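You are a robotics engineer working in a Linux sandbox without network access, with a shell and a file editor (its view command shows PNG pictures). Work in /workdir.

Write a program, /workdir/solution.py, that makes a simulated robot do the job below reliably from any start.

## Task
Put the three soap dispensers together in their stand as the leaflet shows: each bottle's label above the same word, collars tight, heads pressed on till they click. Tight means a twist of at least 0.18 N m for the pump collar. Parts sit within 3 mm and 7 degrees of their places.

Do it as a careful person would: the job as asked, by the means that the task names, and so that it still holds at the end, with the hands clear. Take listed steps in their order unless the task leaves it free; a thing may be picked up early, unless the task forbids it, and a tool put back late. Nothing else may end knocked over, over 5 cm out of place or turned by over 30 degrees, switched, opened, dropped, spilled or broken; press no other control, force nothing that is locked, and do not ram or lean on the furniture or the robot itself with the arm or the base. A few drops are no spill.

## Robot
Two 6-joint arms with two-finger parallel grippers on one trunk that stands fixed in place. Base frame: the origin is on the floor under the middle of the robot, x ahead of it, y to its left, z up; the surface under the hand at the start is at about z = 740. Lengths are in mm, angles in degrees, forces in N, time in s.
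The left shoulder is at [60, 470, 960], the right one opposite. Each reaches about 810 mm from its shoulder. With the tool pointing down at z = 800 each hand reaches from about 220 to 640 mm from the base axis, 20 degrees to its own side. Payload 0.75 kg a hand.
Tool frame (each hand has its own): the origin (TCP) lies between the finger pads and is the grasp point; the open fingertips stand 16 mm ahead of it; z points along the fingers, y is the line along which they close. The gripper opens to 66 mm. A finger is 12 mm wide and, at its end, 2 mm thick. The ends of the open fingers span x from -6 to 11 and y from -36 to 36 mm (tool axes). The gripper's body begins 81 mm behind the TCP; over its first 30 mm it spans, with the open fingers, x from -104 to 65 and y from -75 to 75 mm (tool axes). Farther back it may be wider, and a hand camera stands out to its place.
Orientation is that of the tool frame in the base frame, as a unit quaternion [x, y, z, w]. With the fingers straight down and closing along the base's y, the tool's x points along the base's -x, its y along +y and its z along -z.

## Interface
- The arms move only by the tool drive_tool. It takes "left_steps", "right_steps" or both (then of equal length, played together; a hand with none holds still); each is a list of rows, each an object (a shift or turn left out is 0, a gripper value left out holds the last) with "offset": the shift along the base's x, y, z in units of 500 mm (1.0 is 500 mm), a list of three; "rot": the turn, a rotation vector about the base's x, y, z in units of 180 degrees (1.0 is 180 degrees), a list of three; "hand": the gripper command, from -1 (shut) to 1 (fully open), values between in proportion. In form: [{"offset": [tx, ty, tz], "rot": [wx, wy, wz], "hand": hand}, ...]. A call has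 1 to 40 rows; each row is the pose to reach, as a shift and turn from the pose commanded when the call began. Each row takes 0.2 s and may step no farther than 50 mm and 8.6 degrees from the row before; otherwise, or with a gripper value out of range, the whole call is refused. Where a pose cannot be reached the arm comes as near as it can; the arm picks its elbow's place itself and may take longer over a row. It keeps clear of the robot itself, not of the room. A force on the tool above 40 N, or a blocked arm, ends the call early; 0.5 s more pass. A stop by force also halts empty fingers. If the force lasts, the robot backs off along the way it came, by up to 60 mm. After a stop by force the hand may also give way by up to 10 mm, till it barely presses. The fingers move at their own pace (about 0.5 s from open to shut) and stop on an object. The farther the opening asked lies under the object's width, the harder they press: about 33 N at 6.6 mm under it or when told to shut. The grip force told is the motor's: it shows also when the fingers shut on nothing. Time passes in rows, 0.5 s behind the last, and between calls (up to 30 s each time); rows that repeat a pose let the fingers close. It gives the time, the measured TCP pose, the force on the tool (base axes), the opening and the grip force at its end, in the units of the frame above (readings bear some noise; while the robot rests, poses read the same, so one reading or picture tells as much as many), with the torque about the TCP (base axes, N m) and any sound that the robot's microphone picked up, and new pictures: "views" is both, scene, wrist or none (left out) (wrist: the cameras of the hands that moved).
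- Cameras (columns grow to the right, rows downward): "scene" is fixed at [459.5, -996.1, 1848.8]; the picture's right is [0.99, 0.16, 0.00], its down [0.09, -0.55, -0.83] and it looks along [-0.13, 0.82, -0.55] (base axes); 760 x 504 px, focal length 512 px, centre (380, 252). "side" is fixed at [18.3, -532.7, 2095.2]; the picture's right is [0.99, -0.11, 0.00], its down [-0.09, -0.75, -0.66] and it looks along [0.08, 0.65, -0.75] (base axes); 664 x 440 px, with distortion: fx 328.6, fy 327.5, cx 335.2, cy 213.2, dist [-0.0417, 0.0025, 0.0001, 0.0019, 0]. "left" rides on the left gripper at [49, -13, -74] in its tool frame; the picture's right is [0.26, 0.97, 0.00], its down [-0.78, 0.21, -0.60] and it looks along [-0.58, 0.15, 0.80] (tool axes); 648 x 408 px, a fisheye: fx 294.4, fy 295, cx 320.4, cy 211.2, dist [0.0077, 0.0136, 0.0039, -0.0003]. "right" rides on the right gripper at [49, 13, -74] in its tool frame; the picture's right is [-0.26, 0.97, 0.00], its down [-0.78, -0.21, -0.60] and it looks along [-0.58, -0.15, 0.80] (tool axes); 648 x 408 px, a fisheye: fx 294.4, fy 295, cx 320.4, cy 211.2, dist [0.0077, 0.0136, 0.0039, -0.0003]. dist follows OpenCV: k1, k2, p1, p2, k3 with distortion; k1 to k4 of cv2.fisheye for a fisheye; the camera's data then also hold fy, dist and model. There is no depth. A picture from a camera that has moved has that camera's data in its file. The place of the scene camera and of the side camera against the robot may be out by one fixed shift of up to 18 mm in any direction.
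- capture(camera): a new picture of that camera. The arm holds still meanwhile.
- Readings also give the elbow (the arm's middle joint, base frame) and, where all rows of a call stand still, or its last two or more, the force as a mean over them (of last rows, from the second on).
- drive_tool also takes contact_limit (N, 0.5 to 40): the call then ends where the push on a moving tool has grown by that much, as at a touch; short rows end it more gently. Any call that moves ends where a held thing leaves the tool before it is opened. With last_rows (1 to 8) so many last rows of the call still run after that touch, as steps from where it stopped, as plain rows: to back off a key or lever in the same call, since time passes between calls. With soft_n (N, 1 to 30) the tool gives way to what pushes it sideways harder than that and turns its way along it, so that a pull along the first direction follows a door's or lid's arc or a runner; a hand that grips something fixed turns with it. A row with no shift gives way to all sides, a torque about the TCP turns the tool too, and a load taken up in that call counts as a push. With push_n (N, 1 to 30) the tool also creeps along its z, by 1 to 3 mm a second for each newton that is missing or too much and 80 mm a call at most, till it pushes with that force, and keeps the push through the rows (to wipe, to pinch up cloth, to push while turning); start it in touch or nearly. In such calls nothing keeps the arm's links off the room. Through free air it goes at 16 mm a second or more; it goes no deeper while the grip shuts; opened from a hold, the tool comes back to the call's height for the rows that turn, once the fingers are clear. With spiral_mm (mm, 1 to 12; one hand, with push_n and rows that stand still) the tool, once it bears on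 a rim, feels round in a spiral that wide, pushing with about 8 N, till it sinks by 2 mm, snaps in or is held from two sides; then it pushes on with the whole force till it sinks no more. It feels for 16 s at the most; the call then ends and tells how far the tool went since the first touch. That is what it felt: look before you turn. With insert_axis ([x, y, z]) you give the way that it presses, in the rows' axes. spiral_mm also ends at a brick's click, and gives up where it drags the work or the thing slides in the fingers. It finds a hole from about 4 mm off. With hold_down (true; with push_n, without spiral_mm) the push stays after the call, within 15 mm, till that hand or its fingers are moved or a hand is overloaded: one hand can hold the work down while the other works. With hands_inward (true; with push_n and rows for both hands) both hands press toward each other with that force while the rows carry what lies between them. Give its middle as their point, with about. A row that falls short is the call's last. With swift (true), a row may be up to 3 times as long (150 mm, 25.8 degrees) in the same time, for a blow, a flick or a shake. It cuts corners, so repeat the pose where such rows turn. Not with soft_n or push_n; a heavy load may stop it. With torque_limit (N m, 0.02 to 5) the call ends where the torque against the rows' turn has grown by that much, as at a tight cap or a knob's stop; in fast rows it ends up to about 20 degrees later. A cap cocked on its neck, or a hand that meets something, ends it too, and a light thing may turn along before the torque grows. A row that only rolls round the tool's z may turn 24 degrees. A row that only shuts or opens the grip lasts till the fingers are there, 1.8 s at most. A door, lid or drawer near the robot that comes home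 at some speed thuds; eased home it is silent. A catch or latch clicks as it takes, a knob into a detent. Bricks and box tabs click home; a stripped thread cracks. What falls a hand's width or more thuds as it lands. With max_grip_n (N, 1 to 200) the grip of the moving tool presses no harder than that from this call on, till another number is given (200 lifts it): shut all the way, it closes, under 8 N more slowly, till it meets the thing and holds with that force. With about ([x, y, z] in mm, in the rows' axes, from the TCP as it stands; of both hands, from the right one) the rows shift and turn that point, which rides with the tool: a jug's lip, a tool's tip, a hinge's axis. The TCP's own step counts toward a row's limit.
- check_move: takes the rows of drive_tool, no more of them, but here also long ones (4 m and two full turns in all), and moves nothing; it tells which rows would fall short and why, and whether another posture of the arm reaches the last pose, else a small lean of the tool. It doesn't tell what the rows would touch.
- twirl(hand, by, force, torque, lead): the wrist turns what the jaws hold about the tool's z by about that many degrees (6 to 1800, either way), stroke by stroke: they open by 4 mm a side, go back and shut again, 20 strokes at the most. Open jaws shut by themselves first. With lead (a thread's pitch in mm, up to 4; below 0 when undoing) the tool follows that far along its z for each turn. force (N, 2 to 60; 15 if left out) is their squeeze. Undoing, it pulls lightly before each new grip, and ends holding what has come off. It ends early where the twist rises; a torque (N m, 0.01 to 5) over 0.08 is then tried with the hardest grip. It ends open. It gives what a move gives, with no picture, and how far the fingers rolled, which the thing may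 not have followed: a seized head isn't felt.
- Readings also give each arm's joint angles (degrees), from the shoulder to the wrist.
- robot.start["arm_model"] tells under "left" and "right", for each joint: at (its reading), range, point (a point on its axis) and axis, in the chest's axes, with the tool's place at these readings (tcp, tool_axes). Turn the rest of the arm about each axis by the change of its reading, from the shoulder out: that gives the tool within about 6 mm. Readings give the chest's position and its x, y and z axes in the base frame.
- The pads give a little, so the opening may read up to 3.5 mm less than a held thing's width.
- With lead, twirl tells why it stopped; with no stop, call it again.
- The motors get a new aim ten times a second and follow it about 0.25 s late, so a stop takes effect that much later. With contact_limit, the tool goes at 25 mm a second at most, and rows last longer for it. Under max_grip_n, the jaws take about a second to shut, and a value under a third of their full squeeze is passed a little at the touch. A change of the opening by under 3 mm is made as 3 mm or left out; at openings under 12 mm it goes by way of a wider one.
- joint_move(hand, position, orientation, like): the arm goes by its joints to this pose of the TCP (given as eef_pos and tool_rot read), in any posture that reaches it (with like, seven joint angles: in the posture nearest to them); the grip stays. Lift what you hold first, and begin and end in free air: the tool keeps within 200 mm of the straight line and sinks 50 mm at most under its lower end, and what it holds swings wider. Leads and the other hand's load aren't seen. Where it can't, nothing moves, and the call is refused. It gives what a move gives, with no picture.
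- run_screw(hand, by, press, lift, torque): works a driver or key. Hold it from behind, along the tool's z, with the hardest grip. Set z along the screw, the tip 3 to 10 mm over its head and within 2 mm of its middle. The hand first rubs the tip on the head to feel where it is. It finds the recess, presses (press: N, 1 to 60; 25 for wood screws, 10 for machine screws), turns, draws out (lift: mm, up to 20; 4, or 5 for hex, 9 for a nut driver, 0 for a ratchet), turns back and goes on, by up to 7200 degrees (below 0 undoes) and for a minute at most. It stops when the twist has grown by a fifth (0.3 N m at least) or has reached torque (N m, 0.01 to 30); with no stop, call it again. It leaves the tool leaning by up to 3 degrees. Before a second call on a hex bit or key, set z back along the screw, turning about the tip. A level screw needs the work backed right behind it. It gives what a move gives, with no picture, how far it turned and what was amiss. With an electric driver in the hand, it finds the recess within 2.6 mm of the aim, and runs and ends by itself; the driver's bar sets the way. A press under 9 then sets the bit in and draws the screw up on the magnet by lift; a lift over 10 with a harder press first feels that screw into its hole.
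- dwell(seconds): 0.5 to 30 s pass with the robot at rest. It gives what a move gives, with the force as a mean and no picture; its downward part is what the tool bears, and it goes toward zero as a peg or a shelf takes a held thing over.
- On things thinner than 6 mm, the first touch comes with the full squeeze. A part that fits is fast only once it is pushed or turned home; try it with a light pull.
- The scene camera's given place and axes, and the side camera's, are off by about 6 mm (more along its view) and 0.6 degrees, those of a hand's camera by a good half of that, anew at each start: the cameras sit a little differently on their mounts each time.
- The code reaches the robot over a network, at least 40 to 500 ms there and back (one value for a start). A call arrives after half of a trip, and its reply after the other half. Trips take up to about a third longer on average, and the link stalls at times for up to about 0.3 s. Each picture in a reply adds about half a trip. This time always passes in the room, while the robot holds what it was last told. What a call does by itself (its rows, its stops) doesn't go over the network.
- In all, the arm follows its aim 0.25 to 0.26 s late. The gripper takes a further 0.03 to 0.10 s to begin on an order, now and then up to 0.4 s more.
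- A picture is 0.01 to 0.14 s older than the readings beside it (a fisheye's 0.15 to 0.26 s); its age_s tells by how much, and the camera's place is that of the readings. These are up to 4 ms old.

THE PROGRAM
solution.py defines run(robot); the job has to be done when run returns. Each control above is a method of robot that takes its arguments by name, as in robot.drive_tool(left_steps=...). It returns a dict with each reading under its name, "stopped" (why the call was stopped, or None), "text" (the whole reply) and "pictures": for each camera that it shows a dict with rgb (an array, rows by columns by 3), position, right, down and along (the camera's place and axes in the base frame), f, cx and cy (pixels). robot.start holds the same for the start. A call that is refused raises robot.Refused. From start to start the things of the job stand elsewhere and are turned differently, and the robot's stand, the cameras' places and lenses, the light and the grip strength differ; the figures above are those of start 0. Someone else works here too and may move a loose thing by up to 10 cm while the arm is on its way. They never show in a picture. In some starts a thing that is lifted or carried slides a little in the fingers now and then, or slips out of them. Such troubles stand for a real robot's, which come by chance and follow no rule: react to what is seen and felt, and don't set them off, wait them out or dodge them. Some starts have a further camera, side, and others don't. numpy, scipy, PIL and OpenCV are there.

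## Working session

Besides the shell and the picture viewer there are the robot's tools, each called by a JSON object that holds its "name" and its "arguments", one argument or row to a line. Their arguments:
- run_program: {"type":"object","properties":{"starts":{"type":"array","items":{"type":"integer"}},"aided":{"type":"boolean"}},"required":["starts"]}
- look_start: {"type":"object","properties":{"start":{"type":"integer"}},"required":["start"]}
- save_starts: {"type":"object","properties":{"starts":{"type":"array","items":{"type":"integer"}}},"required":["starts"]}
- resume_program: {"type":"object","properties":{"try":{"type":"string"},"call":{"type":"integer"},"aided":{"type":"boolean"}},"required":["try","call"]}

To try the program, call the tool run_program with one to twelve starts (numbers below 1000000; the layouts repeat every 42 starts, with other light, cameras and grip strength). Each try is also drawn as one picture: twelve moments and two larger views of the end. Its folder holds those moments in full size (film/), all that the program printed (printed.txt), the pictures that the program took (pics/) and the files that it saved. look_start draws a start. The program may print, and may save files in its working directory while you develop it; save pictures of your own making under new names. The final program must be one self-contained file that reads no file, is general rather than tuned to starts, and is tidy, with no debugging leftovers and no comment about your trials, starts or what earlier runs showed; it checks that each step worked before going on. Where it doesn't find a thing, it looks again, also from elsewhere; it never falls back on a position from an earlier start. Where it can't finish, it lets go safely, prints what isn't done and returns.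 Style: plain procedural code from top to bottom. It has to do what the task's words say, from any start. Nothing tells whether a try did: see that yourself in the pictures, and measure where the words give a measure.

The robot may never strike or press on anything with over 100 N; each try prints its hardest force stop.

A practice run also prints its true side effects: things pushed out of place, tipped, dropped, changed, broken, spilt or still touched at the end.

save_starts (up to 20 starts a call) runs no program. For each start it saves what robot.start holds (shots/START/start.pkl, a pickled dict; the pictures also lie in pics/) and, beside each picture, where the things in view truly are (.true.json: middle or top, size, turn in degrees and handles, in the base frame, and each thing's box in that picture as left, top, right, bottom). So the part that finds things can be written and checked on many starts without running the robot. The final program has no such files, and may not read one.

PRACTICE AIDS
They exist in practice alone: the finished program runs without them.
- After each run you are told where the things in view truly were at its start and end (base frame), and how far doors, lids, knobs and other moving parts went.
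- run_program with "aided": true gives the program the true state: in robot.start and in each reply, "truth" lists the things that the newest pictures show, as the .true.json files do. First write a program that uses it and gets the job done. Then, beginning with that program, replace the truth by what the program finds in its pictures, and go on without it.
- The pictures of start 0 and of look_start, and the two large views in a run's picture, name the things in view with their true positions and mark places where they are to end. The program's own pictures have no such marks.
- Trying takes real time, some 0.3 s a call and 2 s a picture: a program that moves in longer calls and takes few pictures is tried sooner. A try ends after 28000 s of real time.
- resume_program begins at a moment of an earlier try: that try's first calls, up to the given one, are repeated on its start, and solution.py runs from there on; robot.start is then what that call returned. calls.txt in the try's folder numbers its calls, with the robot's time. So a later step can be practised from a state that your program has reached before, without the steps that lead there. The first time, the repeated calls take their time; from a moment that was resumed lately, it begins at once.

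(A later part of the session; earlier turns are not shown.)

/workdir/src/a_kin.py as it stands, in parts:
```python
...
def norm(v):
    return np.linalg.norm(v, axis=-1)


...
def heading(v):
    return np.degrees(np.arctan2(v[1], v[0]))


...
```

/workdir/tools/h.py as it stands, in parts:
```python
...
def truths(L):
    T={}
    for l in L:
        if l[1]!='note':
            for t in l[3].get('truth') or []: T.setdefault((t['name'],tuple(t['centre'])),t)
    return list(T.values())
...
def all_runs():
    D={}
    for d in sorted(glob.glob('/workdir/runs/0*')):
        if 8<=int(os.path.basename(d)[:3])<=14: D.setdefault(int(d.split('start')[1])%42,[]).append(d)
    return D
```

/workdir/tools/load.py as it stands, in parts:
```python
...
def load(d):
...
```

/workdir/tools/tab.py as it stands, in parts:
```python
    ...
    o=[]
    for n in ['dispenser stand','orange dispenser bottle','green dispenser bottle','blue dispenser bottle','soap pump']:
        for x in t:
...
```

```bash
cd /workdir; cat tools/h.py tools/t5.py tools/mock0.py tools/load.py tools/rows.py; ls runs; ls /tmp/scene*.pkl | wc -l
```

```text
import sys,pickle,json,time,os,glob
os.environ['OPENBLAS_NUM_THREADS']='1'
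for _f in sorted(glob.glob('/workdir/src/*.py')): exec(compile(open(_f).read(),_f,'exec'))
exec(open('/workdir/tools/load.py').read())
np.set_printoptions(precision=2,suppress=True,linewidth=200)
def reset():
    S.clear(); S.update({k:{} for k in ('q','aim','mount','view')})
    for k,n in (('offset',6),('slack',6),('shift',3),('lean',3)): S[k]={h:np.zeros(n) for h in HANDS}
def replay(d,upto=10**9,frm=0):
    reset(); V=[]; L=load(d)
    for l in L:
        if l[1]=='note' or l[0]>upto: continue
        o=l[3]
        if 'left_eef_pos' not in o: continue
        for c,p in o['pictures'].items():
            if c in HANDS: p['rgb']=rgb(p)
        take(o)
        for h in HANDS:
            if h in o['pictures']: v=S['view'][h]; v['n']=l[0]; v['file']=o['pictures'][h]['file']; V.append(v)
    return L,V
def truths(L):
    T={}
    for l in L:
        if l[1]!='note':
            for t in l[3].get('truth') or []: T.setdefault((t['name'],tuple(t['centre'])),t)
    return list(T.values())
def show(ims,cols,name='a',sc=1.,r=True):
    ims=[cv2.resize(np.ascontiguousarray(i[::-1,::-1] if r else i),None,fx=sc,fy=sc,interpolation=cv2.INTER_CUBIC) if sc!=1 else (i[::-1,::-1] if r else i) for i in ims]
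    ims=[np.dstack([i]*3) if i.ndim==2 else i for i in ims]
    h=max(i.shape[0] for i in ims);w=max(i.shape[1] for i in ims);M=np.zeros((h*-(-len(ims)//cols),w*cols,3),np.uint8)
    for k,i in enumerate(ims): M[k//cols*h:k//cols*h+i.shape[0],k%cols*w:k%cols*w+i.shape[1]]=np.clip(i,0,255)
    Image.fromarray(M).save(f'/workdir/view/{name}.png')
def calibrated(d,upto=10**9,nsurvey=10):
    L,V=replay(d,upto); f=d+'/cal.pkl'
    if os.path.exists(f): S.update(pickle.load(open(f,'rb')))
    else:
        Vs=[v for v in V if v['n']<=nsurvey]; calibrate(Vs,matched_rays(Vs)); pickle.dump({k:S[k] for k in ('offset','shift','lean')},open(f,'wb'))
    for v in V: aim_view(v)
    return L,V
def rectify(v,c,half,px,up=UP):
    """virtual pinhole looking at c, with world-up up; half-width in mm at c"""
    w=unit(c-v['eye']); r=unit(np.cross(w,up)) if abs(w@up)<.97 else unit(np.cross(w,v['axes'][:,1])); dn=np.cross(w,r); s=np.linspace(-half,half,px)
    return cv2.remap(v['rgb'],*project(v,c+s[None,:,None]*r+s[:,None,None]*dn).astype(np.float32).transpose(2,0,1),cv2.INTER_CUBIC)
KIND={'seal':'seal','collar':'collar','spring':'spring','head':'head','soap':'pump','bottle':'bottle','stand':'stand'}
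def from_truth(t):
    k=[v for n,v in KIND.items() if n in t['name']][0]; p=np.array(t['centre'],float); p[2]=t['foot_top_z'][0] if k!='pump' else t['foot_top_z'][1]-29
    yaw=(t['yaw'] or 0)+(-90 if k in('stand','bottle','head') else 0)
    return new_thing(k,p,rot_z(yaw))
def overlay(v,things,c,half,px,covers=()):
    im=rectify(v,c,half,px); w=unit(c-v['eye']); r=unit(np.cross(w,UP)) if abs(w@UP)<.97 else unit(np.cross(w,v['axes'][:,1])); dn=np.cross(w,r)
    for t in things:
        P=seen_outline(t,v,covers)[0]-v['eye']; P=P/(P@w)[:,None]*norm(c-v['eye']); uv=(np.stack([P@r,P@dn],1)/half+1)/2*(px-1)
        for u in uv.round().astype(int):
            if 0<=u[0]<px and 0<=u[1]<px: im[u[1],u[0]]=(0,255,255)
    return im
def logged(d):
    L,V=replay(d); S.update([l[3] for l in L if l[1]=='note' and l[2]=='cal'][0])
    for v in V: aim_view(v)
    return L,V
def view_at(V,n,h=None): return [v for v in V if v['n']<=n and (h is None or v['hand']==h)][-1]
def survey_of(d):
    """calibrated survey views and the start's truth"""
    r=int(os.path.basename(d)[:3])
    if r==8: L,V=calibrated(d,12,12); n=12
    elif r==9: L,V=calibrated(d,10,12); n=10
    else:
        n=[l[0] for l in load(d) if l[1]=='note' and l[2]=='cal'][0]; L,V=replay(d,n); S.update([l[3] for l in L if l[1]=='note' and l[2]=='cal'][0])
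        for v in V: aim_view(v)
    T=[]
    for t in truths([l for l in L if l[0]<=n]):
        if not any(u['name']==t['name'] and norm(np.subtract(u['centre'],t['centre']))<6 for u in T): T.append(t)
    return V,T
def all_runs():
    D={}
    for d in sorted(glob.glob('/workdir/runs/0*')):
        if 8<=int(os.path.basename(d)[:3])<=14: D.setdefault(int(d.split('start')[1])%42,[]).append(d)
    return D
exec(open('/workdir/tools/h.py').read())
D=all_runs(); ks=[int(a) for a in sys.argv[1:]] or sorted(D)
def kind_of(t): return [v for n,v in KIND.items() if n in t['name']][0]
for k in ks:
    d=D[k][-1]; V,T=survey_of(d); S['wood']={}; learn_wood(V); t0=time.process_time()
    f=d+'/room.pkl'
    if os.path.exists(f): S.update(pickle.load(open(f,'rb')))
    else: find_board(V); find_leaflets(V,pickle.load(open(d+'/matches.pkl','rb'))); pickle.dump({k:S[k] for k in ('board','leaflets','table')},open(f,'wb'))
    S['things']=[]; S['debug']=[]; t0=time.process_time(); find_missing(V); t1=time.process_time()
    T=[t for t in T if 'leaflet' not in t['name'] and 'board' not in t['name']]
    pickle.dump({k:S[k] for k in ('board','leaflets','table','things','offset','shift','lean','mount')},open('/tmp/scene%d.pkl'%k,'wb'))
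    out=[]; 
    for t in T:
        c=[u for u in S['things'] if u['kind']==kind_of(t)]
        u=min(c,key=lambda u:norm(middle_of(u)-t['centre']),default=None)
        if u is None or norm((middle_of(u)-t['centre'])[:2])>28: out.append('MISSED %s %s tilt %s'%(t['name'],t['centre'],t['tilt'])); continue
        yaw=wrap(heading(u['R'][:,0])+90-(t['yaw'] or 0))
        if u['kind'] in('bottle','stand','head') and not t['tilt'] and abs(yaw)>6 or abs(tilt_of(u['R'])-(t['tilt'] or 0))>4 or t['tilt'] or u['kind']=='bottle' and not label_known(u): out.append('%s yaw %.0f tilt %.0f/%s %.2f %s'%(u['kind'],yaw,tilt_of(u['R']),t['tilt'],u['score'],u.get('label','')))
    ims=[]
    for t in S['things']:
        if t['kind'] in('rack','stand','pump'): continue
        v=best_views(V,middle_of(t),[u for u in S['things'] if u is not t],1) or V; im=overlay(v[0],[t],middle_of(t),t['radius']*1.35,96); cv2.putText(im,'%d %s %.0f'%(k,t['kind'][:2],tilt_of(t['R'])),(0,10),0,.4,(255,255,0)); ims.append(im)
    Image.fromarray(np.hstack(ims+[np.zeros((96,96,3),np.uint8)]*(15-len(ims)))).save('/tmp/row%d.png'%k)
    print(k,'%.0fs'%(t1-t0),len(S['things']),*['%s:%s'%(n[:2],','.join('%.0f'%(100*u.get('merit',u['score'])) for u in of_kind(n))) for n in ('stand','rack','bottle','pump','seal','collar','spring','head')],'w%.2f'%of_kind('stand')[0]['words'] if of_kind('stand') else '',''.join(c[0] for c in of_kind('stand')[0]['colours']) if of_kind('stand') else '',flush=True)
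    for o in out: print('     ',o)
    if len(S['things'])<20:
        for spot,n,p in S['debug']:
            if not is_among(p,S['things']) and p['merit']>.1: print('       rejected',spot[:2],n,p['kind'],'%.2f %.2f tilt %.0f'%(p['merit'],p['score'],tilt_of(p['R'])))
import sys,os,pickle,copy
os.environ['OPENBLAS_NUM_THREADS']='1'
exec(open('/workdir/solution.py').read()); exec(open('/workdir/tools/load.py').read())
os.makedirs('/tmp/mock',exist_ok=True); d=os.path.abspath(sys.argv[1]); os.chdir('/tmp/mock'); open('dev.txt','w')
L=load(d); T={}
for l in L[:11]:
    for t in l[3].get('truth') or []: T[t['name'],tuple(t['centre'])]=t
class M:
    class Refused(Exception): pass
    def __init__(s):
        s.start=L[0][3]; s.o=dict(s.start); s.t=0; s.rel={}
        for h in HANDS:
            s.start['pictures'][h]['rgb']=np.zeros((408,648,3),np.uint8)
        s.c={h:(np.array(s.o[h+'_eef_pos']),Rotation.from_quat(s.o[h+'_tool_rot']).as_matrix()) for h in HANDS}; s.c0=dict(s.c)
    def drive_tool(s,views=None,**kw):
        o=dict(s.o,pictures={},stopped=None,text='',truth=list(T.values()))
        for h in HANDS:
            rows=kw.get(h+'_steps')
            if not rows: continue
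            assert 1<=len(rows)<=40,len(rows); p0,R0=s.c[h]; n=len(rows)
            for r in rows:
                p,R=p0+500*np.array(r['offset']),rot(180*np.array(r['rot']))@R0; a=rotvec(R@s.c[h][1].T)
                assert norm(p-s.c[h][0])<50 and (norm(a)<8.6 or norm(a)<24 and norm(np.cross(a,R[:,2]))<.5),(norm(p-s.c[h][0]),a)
                s.c[h]=p,R
                if 'hand' in r: o[h+'_opening']=33*(r['hand']+1) or 50
            o[h+'_eef_pos']=list(p); o[h+'_tool_rot']=list(Rotation.from_matrix(R).as_quat())
            if views:
                pic=dict(s.start['pictures'][h]); D=R@s.c0[h][1].T
                for k in('right','down','along'): pic[k]=D@pic[k]
                pic['position']=p+D@(np.array(pic['position'])-s.c0[h][0]); o['pictures'][h]=pic
        s.t+=.2*n+.8; o['clock']=s.t; s.o=o; return o
def fit(t,*a,**k): return dict(t,score=.6,count=100)
def calibrate(*a): pass
def matched_rays(*a): pass
run(M())
import pickle,glob,json,numpy as np
from PIL import Image
def load(d):
    L=[];f=open(d+'/log.pkl','rb')
    while True:
        try: L.append(pickle.load(f))
        except (EOFError,pickle.UnpicklingError): break
    files={c:sorted(glob.glob(f'{d}/pics/*_{c}.png'),key=lambda s:int(s.split('/')[-1].split('_')[0])) for c in ('left','right','scene','side')}
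    for l in L:
        if l[1]!='note':
            for c,p in l[3]['pictures'].items():
                if files[c]: p['file']=files[c].pop(0)
    return L
def rgb(p): return np.array(Image.open(p['file']).convert('RGB'))
import sys,numpy as np
from PIL import Image
Image.fromarray(np.vstack([np.array(Image.open('/tmp/row%s.png'%k)) for k in sys.argv[1:]])).save('/workdir/view/a.png')
002_start1
005_start0
006_start0
007_start0
007_start2
007_start3
008_start0
008_start1
008_start17
008_start18
008_start21
008_start28
008_start3
008_start32
008_start36
008_start37
008_start4
008_start5
009_start44
009_start48
009_start49
009_start50
009_start52
009_start53
009_start57
009_start64
009_start66
009_start72
010_start12
010_start24
010_start39
010_start4
011_start108
011_start43
011_start46
011_start54
011_start74
011_start81
012_start108
012_start116
012_start150
012_start43
012_start74
012_start85
013_start123
013_start165
013_start192
013_start234
013_start276
013_start318
013_start88
013_start96
014_start850
014_start853
014_start855
014_start857
014_start869
014_start871
014_start872
014_start873
014_start875
014_start876
014_start880
014_start881
29
```

View /workdir/start0/pics/000_scene.png

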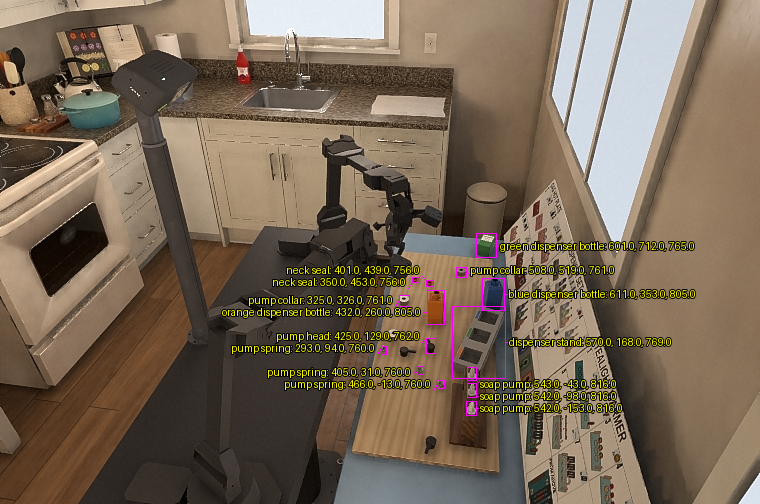

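```bash
cd /workdir; cat > tools/anom.py <<'EOF'
exec(open('/workdir/tools/h.py').read())
D=all_runs(); print(sorted(set(range(42))-set(D)))
for k in range(42):
    T={}
    for f in glob.glob('shots/%d/pics/*.true.json'%k):
        j=json.load(open(f)); j=j if isinstance(j,list) else j.get('things',j)
        for t in j: T[t['name'],tuple(t['centre'])]=t
    for d in D.get(k,[])[-1:]:
        L=load(d)
        for t in truths([l for l in L if l[0]<=10]): T[t['name'],tuple(t['centre'])]=t
    out=[]; seen=[]
    for t in T.values():
        if 'leaflet' in t['name'] or 'board' in t['name']: continue
        if any(n==t['name'] and norm(np.subtract(c,t['centre']))<6 for n,c in seen): continue
        seen.append((t['name'],t['centre']))
        if t.get('tilt') and t['tilt']>2: out.append('%s %s t%s y%s z%s'%(t['name'].replace('dispenser ','').replace('pump ',''),[int(c) for c in t['centre']],t['tilt'],t['yaw'],t.get('foot_top_z')))
    s=''
    if os.path.exists('/tmp/scene%d.pkl'%k):
        sc=pickle.load(open('/tmp/scene%d.pkl'%k,'rb')); b=sc['board']; r=[t for t in sc['things'] if t['kind']=='rack']; st=[t for t in sc['things'] if t['kind']=='stand']
        s='front %.0f y %.0f..%.0f'%(b['p'][0]-175,b['p'][1]-440,b['p'][1]+440)+''.join(' %s(%.0f,%.0f,%.0f)'%(t['kind'][:2],*t['p'][:2],heading(t['R'][:,0])) for t in r+st)
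    print(k,len(seen),s,*out,sep=' | ')
EOF
python tools/anom.py
```

```text
[9, 14, 16, 19, 20, 23, 25, 26, 27, 34, 38]
0 | 17 | front 268 y -241..639 ra(545,-90,0) st(570,177,165) | green bottle [601, 712, 765] t90 y-17.0 z[740.0, 790.0]
1 | 16 | front 274 y -258..622 ra(550,-108,-0) st(466,190,170) | green bottle [608, 681, 765] t90 y-81.0 z[740.0, 790.0]
2 | 16 | front 283 y -298..582 ra(555,-150,-1) st(519,141,179)
3 | 18 | front 268 y -459..421 ra(542,-309,-0) st(504,-19,180) | collar [450, 435, 756] t29 y-16.0 z[738.0, 774.0]
4 | 17 | front 287 y -234..646 ra(552,-88,-2) st(513,240,-5) | neck seal [639, 390, 751] t72 y-43.0 z[735.0, 766.0]
5 | 17 | front 230 y -513..367 ra(499,-365,-1) st(465,-74,179) | green bottle [464, 458, 765] t90 y1.0 z[740.0, 790.0]
6 | 17 | front 235 y -471..409 ra(502,-323,-2) st(470,-32,179)
7 | 16 | front 273 y -280..600 ra(541,-132,-1) st(508,159,179)
8 | 18 | front 267 y -259..621 ra(544,-109,0) st(587,265,7) | neck seal [631, 543, 750] t65 y-33.0 z[735.0, 765.0]
9 | 16 | 
10 | 17 | front 284 y -246..634 ra(566,-93,2) st(506,107,-90)
11 | 16 | front 237 y -361..519 ra(506,-213,-1) st(447,70,-17)
12 | 16 | front 284 y -218..662 ra(545,-73,-2) st(519,219,177)
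13 | 17 | front 265 y -363..517 ra(541,-213,0) st(523,39,4) | green bottle [472, 602, 765] t90 y-71.0 z[740.0, 790.0]
14 | 16 | 
15 | 19 | front 285 y -264..616 ra(561,-114,0) st(608,137,-180)
16 | 16 | 
17 | 16 | front 229 y -484..396 ra(512,-330,2) st(525,-21,6) | green bottle [612, 186, 794] t45 y180.0 z[739.0, 850.0] | collar [503, 407, 757] t34 y143.0 z[736.0, 778.0]
18 | 16 | front 280 y -261..619 ra(552,-112,-1) st(516,178,179) | head [653, 169, 749] t80 y107.0 z[729.0, 770.0]
19 | 16 | 
20 | 16 | 
21 | 18 | front 287 y -396..484 ra(561,-246,-0) st(583,105,13) | orange bottle [559, 557, 765] t90 y-177.0 z[740.0, 790.0]
22 | 19 | front 321 y -226..654 ra(602,-74,1) st(555,216,-179)
23 | 16 | 
24 | 18 | front 267 y -179..701 ra(541,-30,-0) st(475,328,-174) | spring [652, 266, 748] t180 y20.0 z[740.0, 756.0] | head [655, -112, 750] t180 y10.0 z[740.0, 761.0]
25 | 16 | 
26 | 16 | 
27 | 16 | 
28 | 16 | front 276 y -357..523 ra(557,-205,1) st(511,85,-179) | green bottle [479, 548, 800] t15 y46.0 z[739.0, 861.0]
29 | 18 | front 273 y -263..617 ra(550,-112,1) st(550,206,25) | green bottle [522, 696, 765] t90 y-24.0 z[740.0, 790.0] | neck seal [544, 626, 750] t62 y-119.0 z[734.0, 765.0]
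30 | 17 | front 330 y -320..560 ra(595,-172,-2) st(566,119,178) | neck seal [695, 494, 750] t67 y143.0 z[735.0, 765.0]
31 | 19 | front 272 y -476..404 ra(548,-324,0) st(514,-71,92)
32 | 17 | front 285 y -274..606 ra(560,-124,-0) st(418,199,-86) | spring [655, 295, 748] t90 y86.0 z[737.0, 759.0] | spring [439, -298, 748] t180 y-35.0 z[740.0, 756.0]
33 | 16 | front 332 y -305..575 ra(605,-156,-0) st(567,134,180)
34 | 16 | 
35 | 17 | front 286 y -288..592 ra(550,-142,-2) st(521,150,178) | green bottle [517, 665, 765] t90 y129.0 z[740.0, 790.0]
36 | 18 | front 268 y -376..504 ra(548,-225,1) st(503,65,-179) | blue bottle [664, 174, 795] t42 y0.0 z[739.0, 852.0]
37 | 18 | front 283 y -508..372 ra(561,-356,1) st(518,-67,-179) | head [653, -318, 749] t80 y61.0 z[729.0, 770.0]
38 | 16 | 
39 | 18 | front 287 y -235..645 ra(566,-83,1) st(521,207,-179)
40 | 16 |  | spring [648, 271, 748] t90 y-89.0 z[740.0, 757.0]
41 | 17 |  | blue bottle [498, 601, 765] t90 y-17.0 z[740.0, 790.0]
```

```bash
cd /workdir; cut -c1-190 runs/013_start88/dev.txt | sed -n 14,200p; for d in runs/013_*; do echo $d; grep -E "RELEASED|TWISTED" $d/dev.txt | cut -c1-170; done
```

```text
28 107s grip 23.2 11.5 []
29 111s in hand [ 0.43 -0.05  0.3 ] [ 0.    0.08 -0.13] 0.73 94 ([538.0, 329.0], -116.0, 3, [879.0, 889.0])
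29 111s target bottle [-0.84  0.13  0.28] 0.66 134
30 113s  across [-0.91  0.08 -4.79] elbow 79
32 115s  stage 9.5 [-1.18 -0.06 -0.68] 1 [-0.33 -0.23 -0.68] [1.9, 0.3, 2.6] [ 0.12  0.36  0.08 -0.12 -0.14  0.12] []
33 116s  stage 3.2 [-1.24  0.57 -0.25] 0 [-1.24  0.57 -0.25] [1.0, 0.0, 3.6] [ 0.1   0.89  0.21 -0.08 -0.2   0.02] []
35 119s RELEASED seal ([512.0, 338.0], -117.0, 0, [865.0, 874.0]) seen [ 0.28 -0.23  1.16] 0.9 0.79 []
36 127s look pump left tilt 45 [-0.85 -1.38 -0.23] 0.65
39 131s settle 2 [ 0.13 -0.27 -1.24]
40 132s grip 9.9 32.9 []
42 138s in hand [-0.68 -0.58  0.16] [ 0.15 -0.07  0.37] 0.55 20 ([511.0, 337.0], -140.0, 3, [895.0, 1001.0])
42 138s target seal [0. 0. 0.] 0.00 0
43 140s  across [ 0.56 -0.19 -2.77] elbow 68
44 140s  stage 78 [ 0.13 -0.15  1.12] 0 [ 0.13 -0.15  1.12] [11.0, 0.4, -0.9] [ 0.12 -0.78  0.5  -0.12 -0.14 -0.12] []
45 143s  stage 29 [-0.62  0.02 -0.17] 0 [-0.62  0.02 -0.17] [1.5, 0.6, 3.7] [ 0.03  0.96  0.13  0.06 -0.04 -0.03] []
46 146s  stage 2 [-1.39  0.29  0.01] 0 [-1.39  0.29  0.01] [3.2, 0.6, 4.6] [-0.04  1.1  -0.16  0.06  0.06  0.53] []
48 149s RELEASED pump ([511.0, 337.0], -142.0, 0, [802.0, 907.0]) seen [-1.19 -0.3   0.62] 2.4 0.66 []
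49 155s look collar left tilt 0 [1.55 0.73 0.39] 0.68
54 162s settle 4 [-0.71 -0.47 -0.6 ]
55 163s grip 32.8 32.7 []
56 167s in hand [-0.46  0.09 -0.58] [ 0.09 -0.9  -0.59] 0.58 123 ([539.0, 333.0], -28.0, 0, [916.0, 934.0])
56 167s target pump [0.2  0.04 0.35] 0.70 193
57 169s  across [-0.35  0.62 -1.88] elbow 75
58 171s  stage 32 [-1.19  0.18 -1.59] 0 [-1.19  0.18 -1.59] [0.4, -0.1, 4.0] [-0.02  0.72  0.23  0.12 -0.14 -0.1 ] []
63 176s  stage 21.5 [-2.03 -0.05 -1.29] 4 [ 0.38 -0.16 -0.41] [-2.7, 0.1, 0.2] [-0.12  0.65 -0.42  0.12  0.14 -0.12] []
64 177s  stage 7 [-2.26  0.38  0.63] 0 [-2.26  0.38  0.63] [0.8, -1.2, 4.1] [-0.11  1.19 -0.12  0.04 -0.09  0.22] []
66 180s RELEASED collar ([512.0, 337.0], -29.0, 0, [868.0, 886.0]) seen [1.67 0.03 3.68] 1.3 0.70 []
67 187s  over [ 19.14  28.41  75.84  -7.29  80.54 160.28] (([512.0, 337.0], -29.0, 0, [868.0, 886.0]), ([512.0, 337.0], 86.0, 0))
72 194s  grip 32.8 [ 2.8  -1.15  2.47]
73 198s  roll 321 [ 4.4  -0.8   5.65] [0.01, -0.02, 0.0] [9.6, -2.8, -3.9] [] (([512.0, 337.0], 14.0, 0, [868.0, 886.0]), ([513.0, 337.0], 84.0, 0))
76 204s  settle 1
77 205s  grip 32.8 [-1.1   0.82 -1.38]
78 210s  roll 642 [-1.31  1.02  0.03] [0.06, 0.2, 0.12] [12.8, -3.9, -2.2] [] (([513.0, 338.0], 48.0, 1, [863.0, 881.0]), ([513.0, 338.0], 84.0, 1))
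83 218s  settle 3
84 219s  grip 32.1 32.9 [ 1.37 -0.47  1.17]
85 221s  roll 700 [0.18 2.76 6.01] [0.05, -0.29, 0.01] 0.49505071858101957 [] (([512.0, 340.0], -9.0, 2, [866.0, 885.0]), ([512.0, 338.0], 85.0, 2))
86 227s  tighten 733.6 slack 0.00 [0.06, -0.26, 0.0] 32.1 ['stopped in row 19 (left hand): the torque grew by the amount asked; the commanded pose is now the measured one'] (([512.0, 343.0],
87 228s  more 733.9 slack -1.69 [0.13, -0.08, 0.26] 32.1 [] (([512.0, 343.0], -42.0, 3, [867.0, 887.0]), ([512.0, 340.0], 85.0, 3))
88 229s  more 735.0 slack -2.54 [0.18, 0.18, 0.43] 32.1 [] (([513.0, 343.0], -42.0, 3, [867.0, 887.0]), ([512.0, 340.0], 84.0, 3))
91 234s TWISTED (([513.0, 336.0], -41.0, 0, [862.0, 880.0]), ([513.0, 336.0], 86.0, 0)) [ 1.94 -0.95  0.12] 0.6440640550633596
92 239s look spring left tilt 0 [ 1.03  0.75 -0.21] 0.55
93 241s settle 0 [-0.2   0.62  1.91]
94 243s grip 16.4 10.1 []
95 246s in hand [0.94 0.11 0.72] [-0.1  -0.02  0.01] 0.64 62 ([535.0, 329.0], 14.0, 0, [915.0, 931.0])
95 246s target collar [-0.06  0.37 -0.1 ] 0.77 124
96 248s  across [-0.92 -0.96 -3.09] elbow 75
97 248s  stage 28 [-0.22  0.94 -0.87] 0 [-0.22  0.94 -0.87] [5.0, -2.0, 2.6] [ 0.02  0.44 -0.07 -0.12 -0.04  0.11] []
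99 250s  stage 18 [-1.58  0.84 -1.19] 1 [-0.58 -0.38 -1.74] [-9.2, 2.1, -0.5] [ 0.01  0.55 -0.38 -0.04 -0.14 -0.05] []
100 252s  stage 3 [-1.52 -0.04 -2.3 ] 0 [-1.52 -0.04 -2.3 ] [1.9, -1.8, 5.1] [-0.11  0.65  0.21 -0.   -0.14 -0.07] []
102 255s RELEASED spring ([512.0, 337.0], 14.0, 0, [880.0, 896.0]) seen [ 0.26  1.06 -0.67] 2.7 0.40 []
103 260s look head left tilt 0 [ 0.47 -0.45 -0.51] 0.62
105 263s settle 1 [-0.05 -0.47  1.01]
106 264s grip 24.4 33.4 []
107 270s in hand [-0.44  0.11  0.12] [ 0.02  0.33 -0.27] 0.65 116 ([544.0, 315.0], 86.0, 3, [914.0, 938.0])
107 270s target collar [-0.02  0.01  0.01] 0.75 119
108 272s  across [ 0.61 -0.45 -3.54] elbow 74
109 272s  stage 13 [-0.37  0.14 -0.05] 0 [-0.37  0.14 -0.05] [13.2, -3.8, 0.3] [ 0.08 -0.74  0.32 -0.07 -0.1   0.04] []
110 274s  stage 5 [0.29 0.34 3.43] 0 [0.29 0.34 3.43] [1.1, -0.6, 9.3] [ 0.05  1.19  0.45  0.01 -0.22  0.49] []
111 275s  press 4 [-0.11  0.35  7.33] [5.5, -1.6, 10.3] [] ([524.0, 336.0], 85.0, 1, [902.0, 923.0])
112 276s  press 8 [-0.3   0.36  6.52] [5.0, -2.1, 14.1] [] ([524.0, 336.0], 85.0, 1, [901.0, 923.0])
113 278s  press 12 [-0.82  0.62  2.  ] [-0.1, -0.2, 12.0] ['heard: snap'] ([524.0, 336.0], 85.0, 1, [896.0, 918.0])
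115 281s RELEASED head ([524.0, 336.0], 85.0, 1, [896.0, 918.0]) seen [-0.45 -0.16  0.75] 0.7 0.67 []
runs/013_start123
22 93s RELEASED bottle ([521.0, 299.0], -89.0, 0, [764.0, 871.0]) seen [ 0.76 -1.25  1.82] 1.1 0.73 []
33 116s RELEASED seal ([520.0, 299.0], -44.0, 0, [865.0, 874.0]) seen [-0.68  0.39  0.4 ] 0.4 0.69 []
51 161s RELEASED pump ([520.0, 300.0], -176.0, 0, [802.0, 907.0]) seen [ 0.05  0.64 -0.66] 3.0 0.66 []
67 191s RELEASED collar ([522.0, 298.0], 31.0, 0, [868.0, 886.0]) seen [ 2.75 -1.46  5.38] 1.3 0.69 []
101 251s TWISTED (([521.0, 298.0], 21.0, 0, [862.0, 880.0]), ([521.0, 298.0], -88.0, 0)) [ 1.36 -0.99 -0.22] 0.6549779290133372
115 279s RELEASED spring ([519.0, 300.0], 21.0, 0, [880.0, 896.0]) seen [ 0.37  1.36 -4.7 ] 3.2 0.49 []
128 304s RELEASED head ([509.0, 298.0], -89.0, 2, [896.0, 919.0]) seen [-0.54  0.27  1.24] 0.9 0.65 []
runs/013_start165
22 91s RELEASED bottle ([521.0, 298.0], -90.0, 0, [764.0, 871.0]) seen [ 0.44 -1.36  0.72] 1.0 0.71 []
34 113s RELEASED seal ([521.0, 298.0], -47.0, 0, [865.0, 874.0]) seen [0.02 0.14 1.87] 2.5 0.66 []
50 154s RELEASED pump ([520.0, 299.0], 176.0, 0, [802.0, 907.0]) seen [-0.47  1.35 -0.38] 0.1 0.64 []
66 183s RELEASED collar ([521.0, 298.0], 27.0, 0, [868.0, 886.0]) seen [ 1.88 -0.85  5.1 ] 1.5 0.68 []
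91 235s TWISTED (([522.0, 299.0], 16.0, 0, [862.0, 880.0]), ([522.0, 299.0], -89.0, 0)) [ 1.85 -0.44  0.27] 0.6073585142493816
101 258s RELEASED spring ([521.0, 299.0], 22.0, 0, [880.0, 896.0]) seen [ 1.26  0.13 -3.71] 1.7 0.44 []
125 298s RELEASED head ([509.0, 299.0], -90.0, 1, [896.0, 919.0]) seen [-1.09 -0.03  1.19] 0.2 0.64 []
runs/013_start192
25 96s RELEASED bottle ([486.0, 241.0], -84.0, 0, [764.0, 871.0]) seen [ 0.69 -0.34 -0.87] 0.4 0.71 []
35 117s RELEASED seal ([486.0, 241.0], 12.0, 0, [865.0, 874.0]) seen [0.5  0.38 0.43] 0.3 0.81 []
50 155s RELEASED pump ([484.0, 242.0], 52.0, 0, [802.0, 907.0]) seen [-0.46  0.37 -0.08] 2.8 0.70 []
62 178s RELEASED collar ([486.0, 241.0], 111.0, 0, [868.0, 886.0]) seen [ 1.06 -1.51  4.33] 0.2 0.65 []
94 234s TWISTED (([487.0, 240.0], 100.0, 0, [862.0, 880.0]), ([487.0, 240.0], -84.0, 0)) [ 1.92 -1.4  -0.07] 0.639617191593339
109 260s RELEASED spring ([486.0, 240.0], -13.0, 0, [880.0, 896.0]) seen [ 1.18 -0.98  0.81] 1.0 0.52 []
128 293s RELEASED head ([474.0, 239.0], -84.0, 2, [896.0, 919.0]) seen [-0.93  0.46  2.3 ] 0.4 0.64 []
runs/013_start234
22 110s RELEASED bottle ([486.0, 241.0], -84.0, 0, [764.0, 871.0]) seen [ 0.58 -0.83 -0.34] 0.4 0.67 []
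34 136s RELEASED seal ([485.0, 240.0], 10.0, 0, [865.0, 874.0]) seen [ 1.   -1.53  0.2 ] 2.0 0.67 []
50 179s RELEASED pump ([484.0, 241.0], 50.0, 0, [802.0, 907.0]) seen [-0.82  1.37  1.36] 3.5 0.67 []
64 211s RELEASED collar ([486.0, 241.0], 121.0, 0, [868.0, 886.0]) seen [ 1.62 -1.23  4.62] 0.2 0.63 []
90 273s TWISTED (([486.0, 241.0], 112.0, 0, [862.0, 880.0]), ([486.0, 241.0], -84.0, 0)) [ 2.44 -0.48  1.05] 0.6059697044666622
102 301s RELEASED spring ([486.0, 242.0], -12.0, 0, [880.0, 896.0]) seen [0.51 0.71 0.39] 3.3 0.50 []
114 331s RELEASED head ([474.0, 240.0], -84.0, 1, [896.0, 918.0]) seen [-0.35 -0.33  2.83] 1.1 0.65 []
runs/013_start276
23 108s RELEASED bottle ([487.0, 240.0], -84.0, 0, [764.0, 871.0]) seen [ 1.27 -0.9  -0.45] 0.5 0.66 []
34 133s RELEASED seal ([486.0, 240.0], 12.0, 0, [865.0, 874.0]) seen [-0.36  0.1   1.45] 1.1 0.66 []
51 171s RELEASED pump ([484.0, 241.0], -158.0, 0, [802.0, 907.0]) seen [-0.91  1.15  1.07] 3.7 0.61 []
runs/013_start318
23 110s RELEASED bottle ([487.0, 240.0], -84.0, 0, [764.0, 871.0]) seen [ 1.87 -1.3   0.95] 0.6 0.69 []
34 134s RELEASED seal ([487.0, 240.0], 13.0, 0, [865.0, 874.0]) seen [ 0.23 -0.23  1.45] 1.2 0.66 []
50 171s RELEASED pump ([487.0, 240.0], -159.0, 0, [802.0, 907.0]) seen [ 0.31  0.29 -0.82] 3.3 0.60 []
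64 201s RELEASED collar ([486.0, 240.0], 124.0, 0, [868.0, 886.0]) seen [-0.44  0.08  3.88] 0.7 0.62 []
100 270s TWISTED (([485.0, 240.0], 113.0, 0, [862.0, 880.0]), ([485.0, 240.0], -84.0, 0)) [-0.96  0.06 -0.58] 0.5874111327715051
116 300s RELEASED spring ([485.0, 240.0], 3.0, 0, [880.0, 896.0]) seen [0.71 0.21 0.29] 2.3 0.49 []
130 327s RELEASED head ([376.0, 101.0], 133.0, 0, [752.0, 773.0]) seen [1.09 0.64 3.  ] 1.5 0.65 []
runs/013_start88
23 95s RELEASED bottle ([512.0, 338.0], 86.0, 0, [764.0, 871.0]) seen [ 0.79  0.09 -0.09] 0.1 0.66 []
35 119s RELEASED seal ([512.0, 338.0], -117.0, 0, [865.0, 874.0]) seen [ 0.28 -0.23  1.16] 0.9 0.79 []
48 149s RELEASED pump ([511.0, 337.0], -142.0, 0, [802.0, 907.0]) seen [-1.19 -0.3   0.62] 2.4 0.66 []
66 180s RELEASED collar ([512.0, 337.0], -29.0, 0, [868.0, 886.0]) seen [1.67 0.03 3.68] 1.3 0.70 []
91 234s TWISTED (([513.0, 336.0], -41.0, 0, [862.0, 880.0]), ([513.0, 336.0], 86.0, 0)) [ 1.94 -0.95  0.12] 0.6440640550633596
102 255s RELEASED spring ([512.0, 337.0], 14.0, 0, [880.0, 896.0]) seen [ 0.26  1.06 -0.67] 2.7 0.40 []
115 281s RELEASED head ([524.0, 336.0], 85.0, 1, [896.0, 918.0]) seen [-0.45 -0.16  0.75] 0.7 0.67 []
runs/013_start96
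20 93s RELEASED bottle ([523.0, 312.0], -92.0, 0, [764.0, 871.0]) seen [0.86 0.22 0.45] 0.3 0.69 []
31 116s RELEASED seal ([523.0, 312.0], 165.0, 0, [865.0, 874.0]) seen [ 0.03 -0.07  0.48] 0.4 0.80 []
49 154s RELEASED pump ([523.0, 311.0], -141.0, 0, [802.0, 907.0]) seen [-0.27 -0.35  2.05] 1.9 0.65 []
67 189s RELEASED collar ([523.0, 312.0], -83.0, 0, [868.0, 886.0]) seen [0.87 0.7  2.63] 0.8 0.70 []
113 274s TWISTED (([509.0, 324.0], 103.0, 11, [864.0, 890.0]), ([517.0, 317.0], -93.0, 11)) [ 0.63  1.36 -1.87] 0.25624344789837444
```

```bash
cd /workdir; for s in 871 850 855; do grep -vE "miss|learn|then" runs/014_start$s/dev.txt | cut -c1-230; done; ls runs/014_start871
```

```text
15 65s shift [1.01 4.01 0.49]
15 65s plan (np.float64(6.675934588350282), 'right', 125.5) 1 tilt 0 turn 89 [513.01 -71.99 750.49] [315.33 -45.   750.49] ([512.0, -76.0, 768.0], -179.0, 1)
17 92s look [0.77 2.8  0.3 ] 0.586387602119523
18 95s down [-0.82 -0.38  6.99]
24 103s grip 19.2 26.2
25 105s pull [ 12.34 -20.16   0.29] [-1.33  1.89 -4.32] want [479.7  -69.17] -164 ([494.0, -100.0, 768.0], -170.0, 1) [22.0, 15.2, -8.8] [-0.17, -0.03, -0.46] 19.4 []
26 107s pull [ 12.67 -15.87   1.54] [-0.61  1.84 -5.67] want [446.62 -65.13] -149 ([472.0, -113.0, 769.0], -167.0, 1) [22.7, 13.7, -12.5] [-0.23, 0.01, -0.71] 21.7 []
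27 110s pull [ 11.18 -16.56   2.11] [-1.05  2.13 -7.75] want [413.55 -61.1 ] -134 ([454.0, -126.0, 769.0], -163.0, 1) [21.9, 12.8, -13.4] [-0.26, 0.08, -1.02] 24.9 []
28 112s pull [ 11.43 -15.3    2.22] [ -0.98   2.08 -11.12] want [380.47 -57.07] -120 ([444.0, -133.0, 768.0], -160.0, 1) [21.2, 10.7, -13.7] [-0.26, 0.13, -1.53] 29.1 []
29 114s pull [ 20.23 -17.75   5.13] [ -0.37   1.87 -21.2 ] want [347.4  -53.04] -105 ([447.0, -138.0, 769.0], -156.0, 1) [-3.1, -5.7, -1.0] [0.05, -0.18, -0.48] 30.0 ['stopped in row 8 (right hand): the arm was blocked; the comman
30 117s pull [ 22.41 -16.79   3.79] [  0.78   1.75 -30.62] want [314.32 -49.01] -90 ([449.0, -139.0, 768.0], -154.0, 1) [-3.7, -4.8, -2.0] [0.18, -0.25, -0.55] 32.1 ['stopped in row 8 (right hand): the arm was blocked; the command
31 119s open [ 21.97 -15.64   4.1 ]
32 121s end ([449.0, -139.0, 768.0], -154.0, 1)
15 66s shift [-9.02  5.53  2.56]
15 66s plan (np.float64(52.630214291359465), 'right', -125.5) 1 tilt 35 turn 90 [505.04 106.34 756.03] [331.32 -45.   756.03] ([511.0, 99.0, 769.0], 0.0, 0)
17 91s look [-0.2  -0.47  1.85] 0.5918339681719654
18 94s down [-2.76 -1.03  6.34]
24 102s grip 19.0 32.8
25 105s pull [ 10.84 -15.91   0.53] [-0.62  0.43  0.23] want [484.94  75.2 ] 15 ([491.0, 61.0, 769.0], 14.0, 0) [13.3, 12.7, -7.5] [0.14, -0.82, -0.3] 19.0 []
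26 107s pull [  8.2  -13.91   0.96] [-1.05  2.1  -1.03] want [456.02  50.05] 30 ([461.0, 32.0, 769.0], 26.0, 0) [13.2, 9.5, -7.8] [0.2, -0.59, -0.61] 19.6 []
27 109s pull [  6.97 -15.2    1.28] [-1.94  2.36 -2.18] want [427.1   24.91] 45 ([435.0, 2.0, 769.0], 38.0, 0) [13.0, 10.4, -2.5] [0.31, -0.51, -0.85] 19.7 []
28 111s pull [  5.15 -16.81   1.89] [-2.93  2.7  -3.25] want [398.18  -0.24] 60 ([410.0, -26.0, 769.0], 50.0, 0) [12.8, 10.1, -4.7] [0.14, -0.34, -0.89] 20.4 []
29 114s pull [  4.92 -15.73   2.2 ] [-3.95  2.04 -3.26] want [369.26 -25.38] 75 ([385.0, -48.0, 769.0], 63.0, 0) [-4.7, -3.5, -0.1] [0.11, -0.4, -1.0] 20.9 []
30 116s pull [  6.53 -16.3    2.3 ] [-4.53  1.35 -4.17] want [340.34 -50.53] 90 ([362.0, -69.0, 769.0], 77.0, 0) [-6.3, -4.6, 0.4] [0.31, -0.27, -1.11] 21.1 []
31 118s open [  2.43 -18.85   5.69]
32 120s end ([359.0, -71.0, 769.0], 76.0, 0)
15 61s shift [-4.63 -0.31 -1.52]
15 61s plan (np.float64(30.28061571984049), 'left', -45) 1 tilt 24 turn -0 [607.62 136.96 750.18] [329.39 -45.   750.18] ([612.0, 137.0, 769.0], -89.0, 0)
17 84s look [-0.51  1.9  -0.05] 0.2666351822946563
18 86s down [ 1.62 -2.94 17.28]
24 93s grip 0.0 23.8
25 96s pull [-0.76 -2.66  6.12] [-1.11 -0.79 -0.28] want [565.45 108.54] -90 ([582.0, 159.0, 769.0], -93.0, 0) [14.2, -5.0, -5.4] [-0.15, -0.27, -0.15] 0.0 []
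26 98s pull [17.21 19.94 12.57] [-0.8  -1.52  2.07] want [519.17  77.89] -90 ([560.0, 154.0, 769.0], -98.0, 0) [18.2, -2.0, -1.7] [0.2, 0.03, 0.01] 0.0 []
27 101s pull [38.63 33.67 14.05] [-0.79 -2.37  4.03] want [472.88  47.25] -90 ([538.0, 145.0, 769.0], -100.0, 0) [12.6, 7.6, 7.4] [0.14, -0.47, -0.21] 0.0 []
28 105s pull [22.89 15.27 13.89] [-0.75 -1.83  2.04] want [426.6  16.6] -90 ([475.0, 97.0, 769.0], -99.0, 0) [3.0, 13.0, 11.0] [0.1, -0.36, -0.2] 0.0 []
29 108s pull [28.78 14.52 14.82] [-1.2  -1.97  2.77] want [380.31 -14.04] -90 ([435.0, 65.0, 769.0], -98.0, 0) [2.6, 16.4, 7.9] [0.08, -0.3, -0.21] 0.0 []
30 111s pull [22.52  4.9  15.07] [-1.54 -1.84  1.79] want [334.02 -44.69] -90 ([383.0, 26.0, 769.0], -97.0, 0) [3.3, 12.9, 8.6] [-0.02, -0.24, -0.2] 0.0 []
31 117s open [33.85 16.4  14.84]
32 119s end ([385.0, 14.0, 769.0], -96.0, 0)
calls.txt
dev.txt
film
film.png
log.pkl
matches.pkl
pics
printed.txt
solution.py
```

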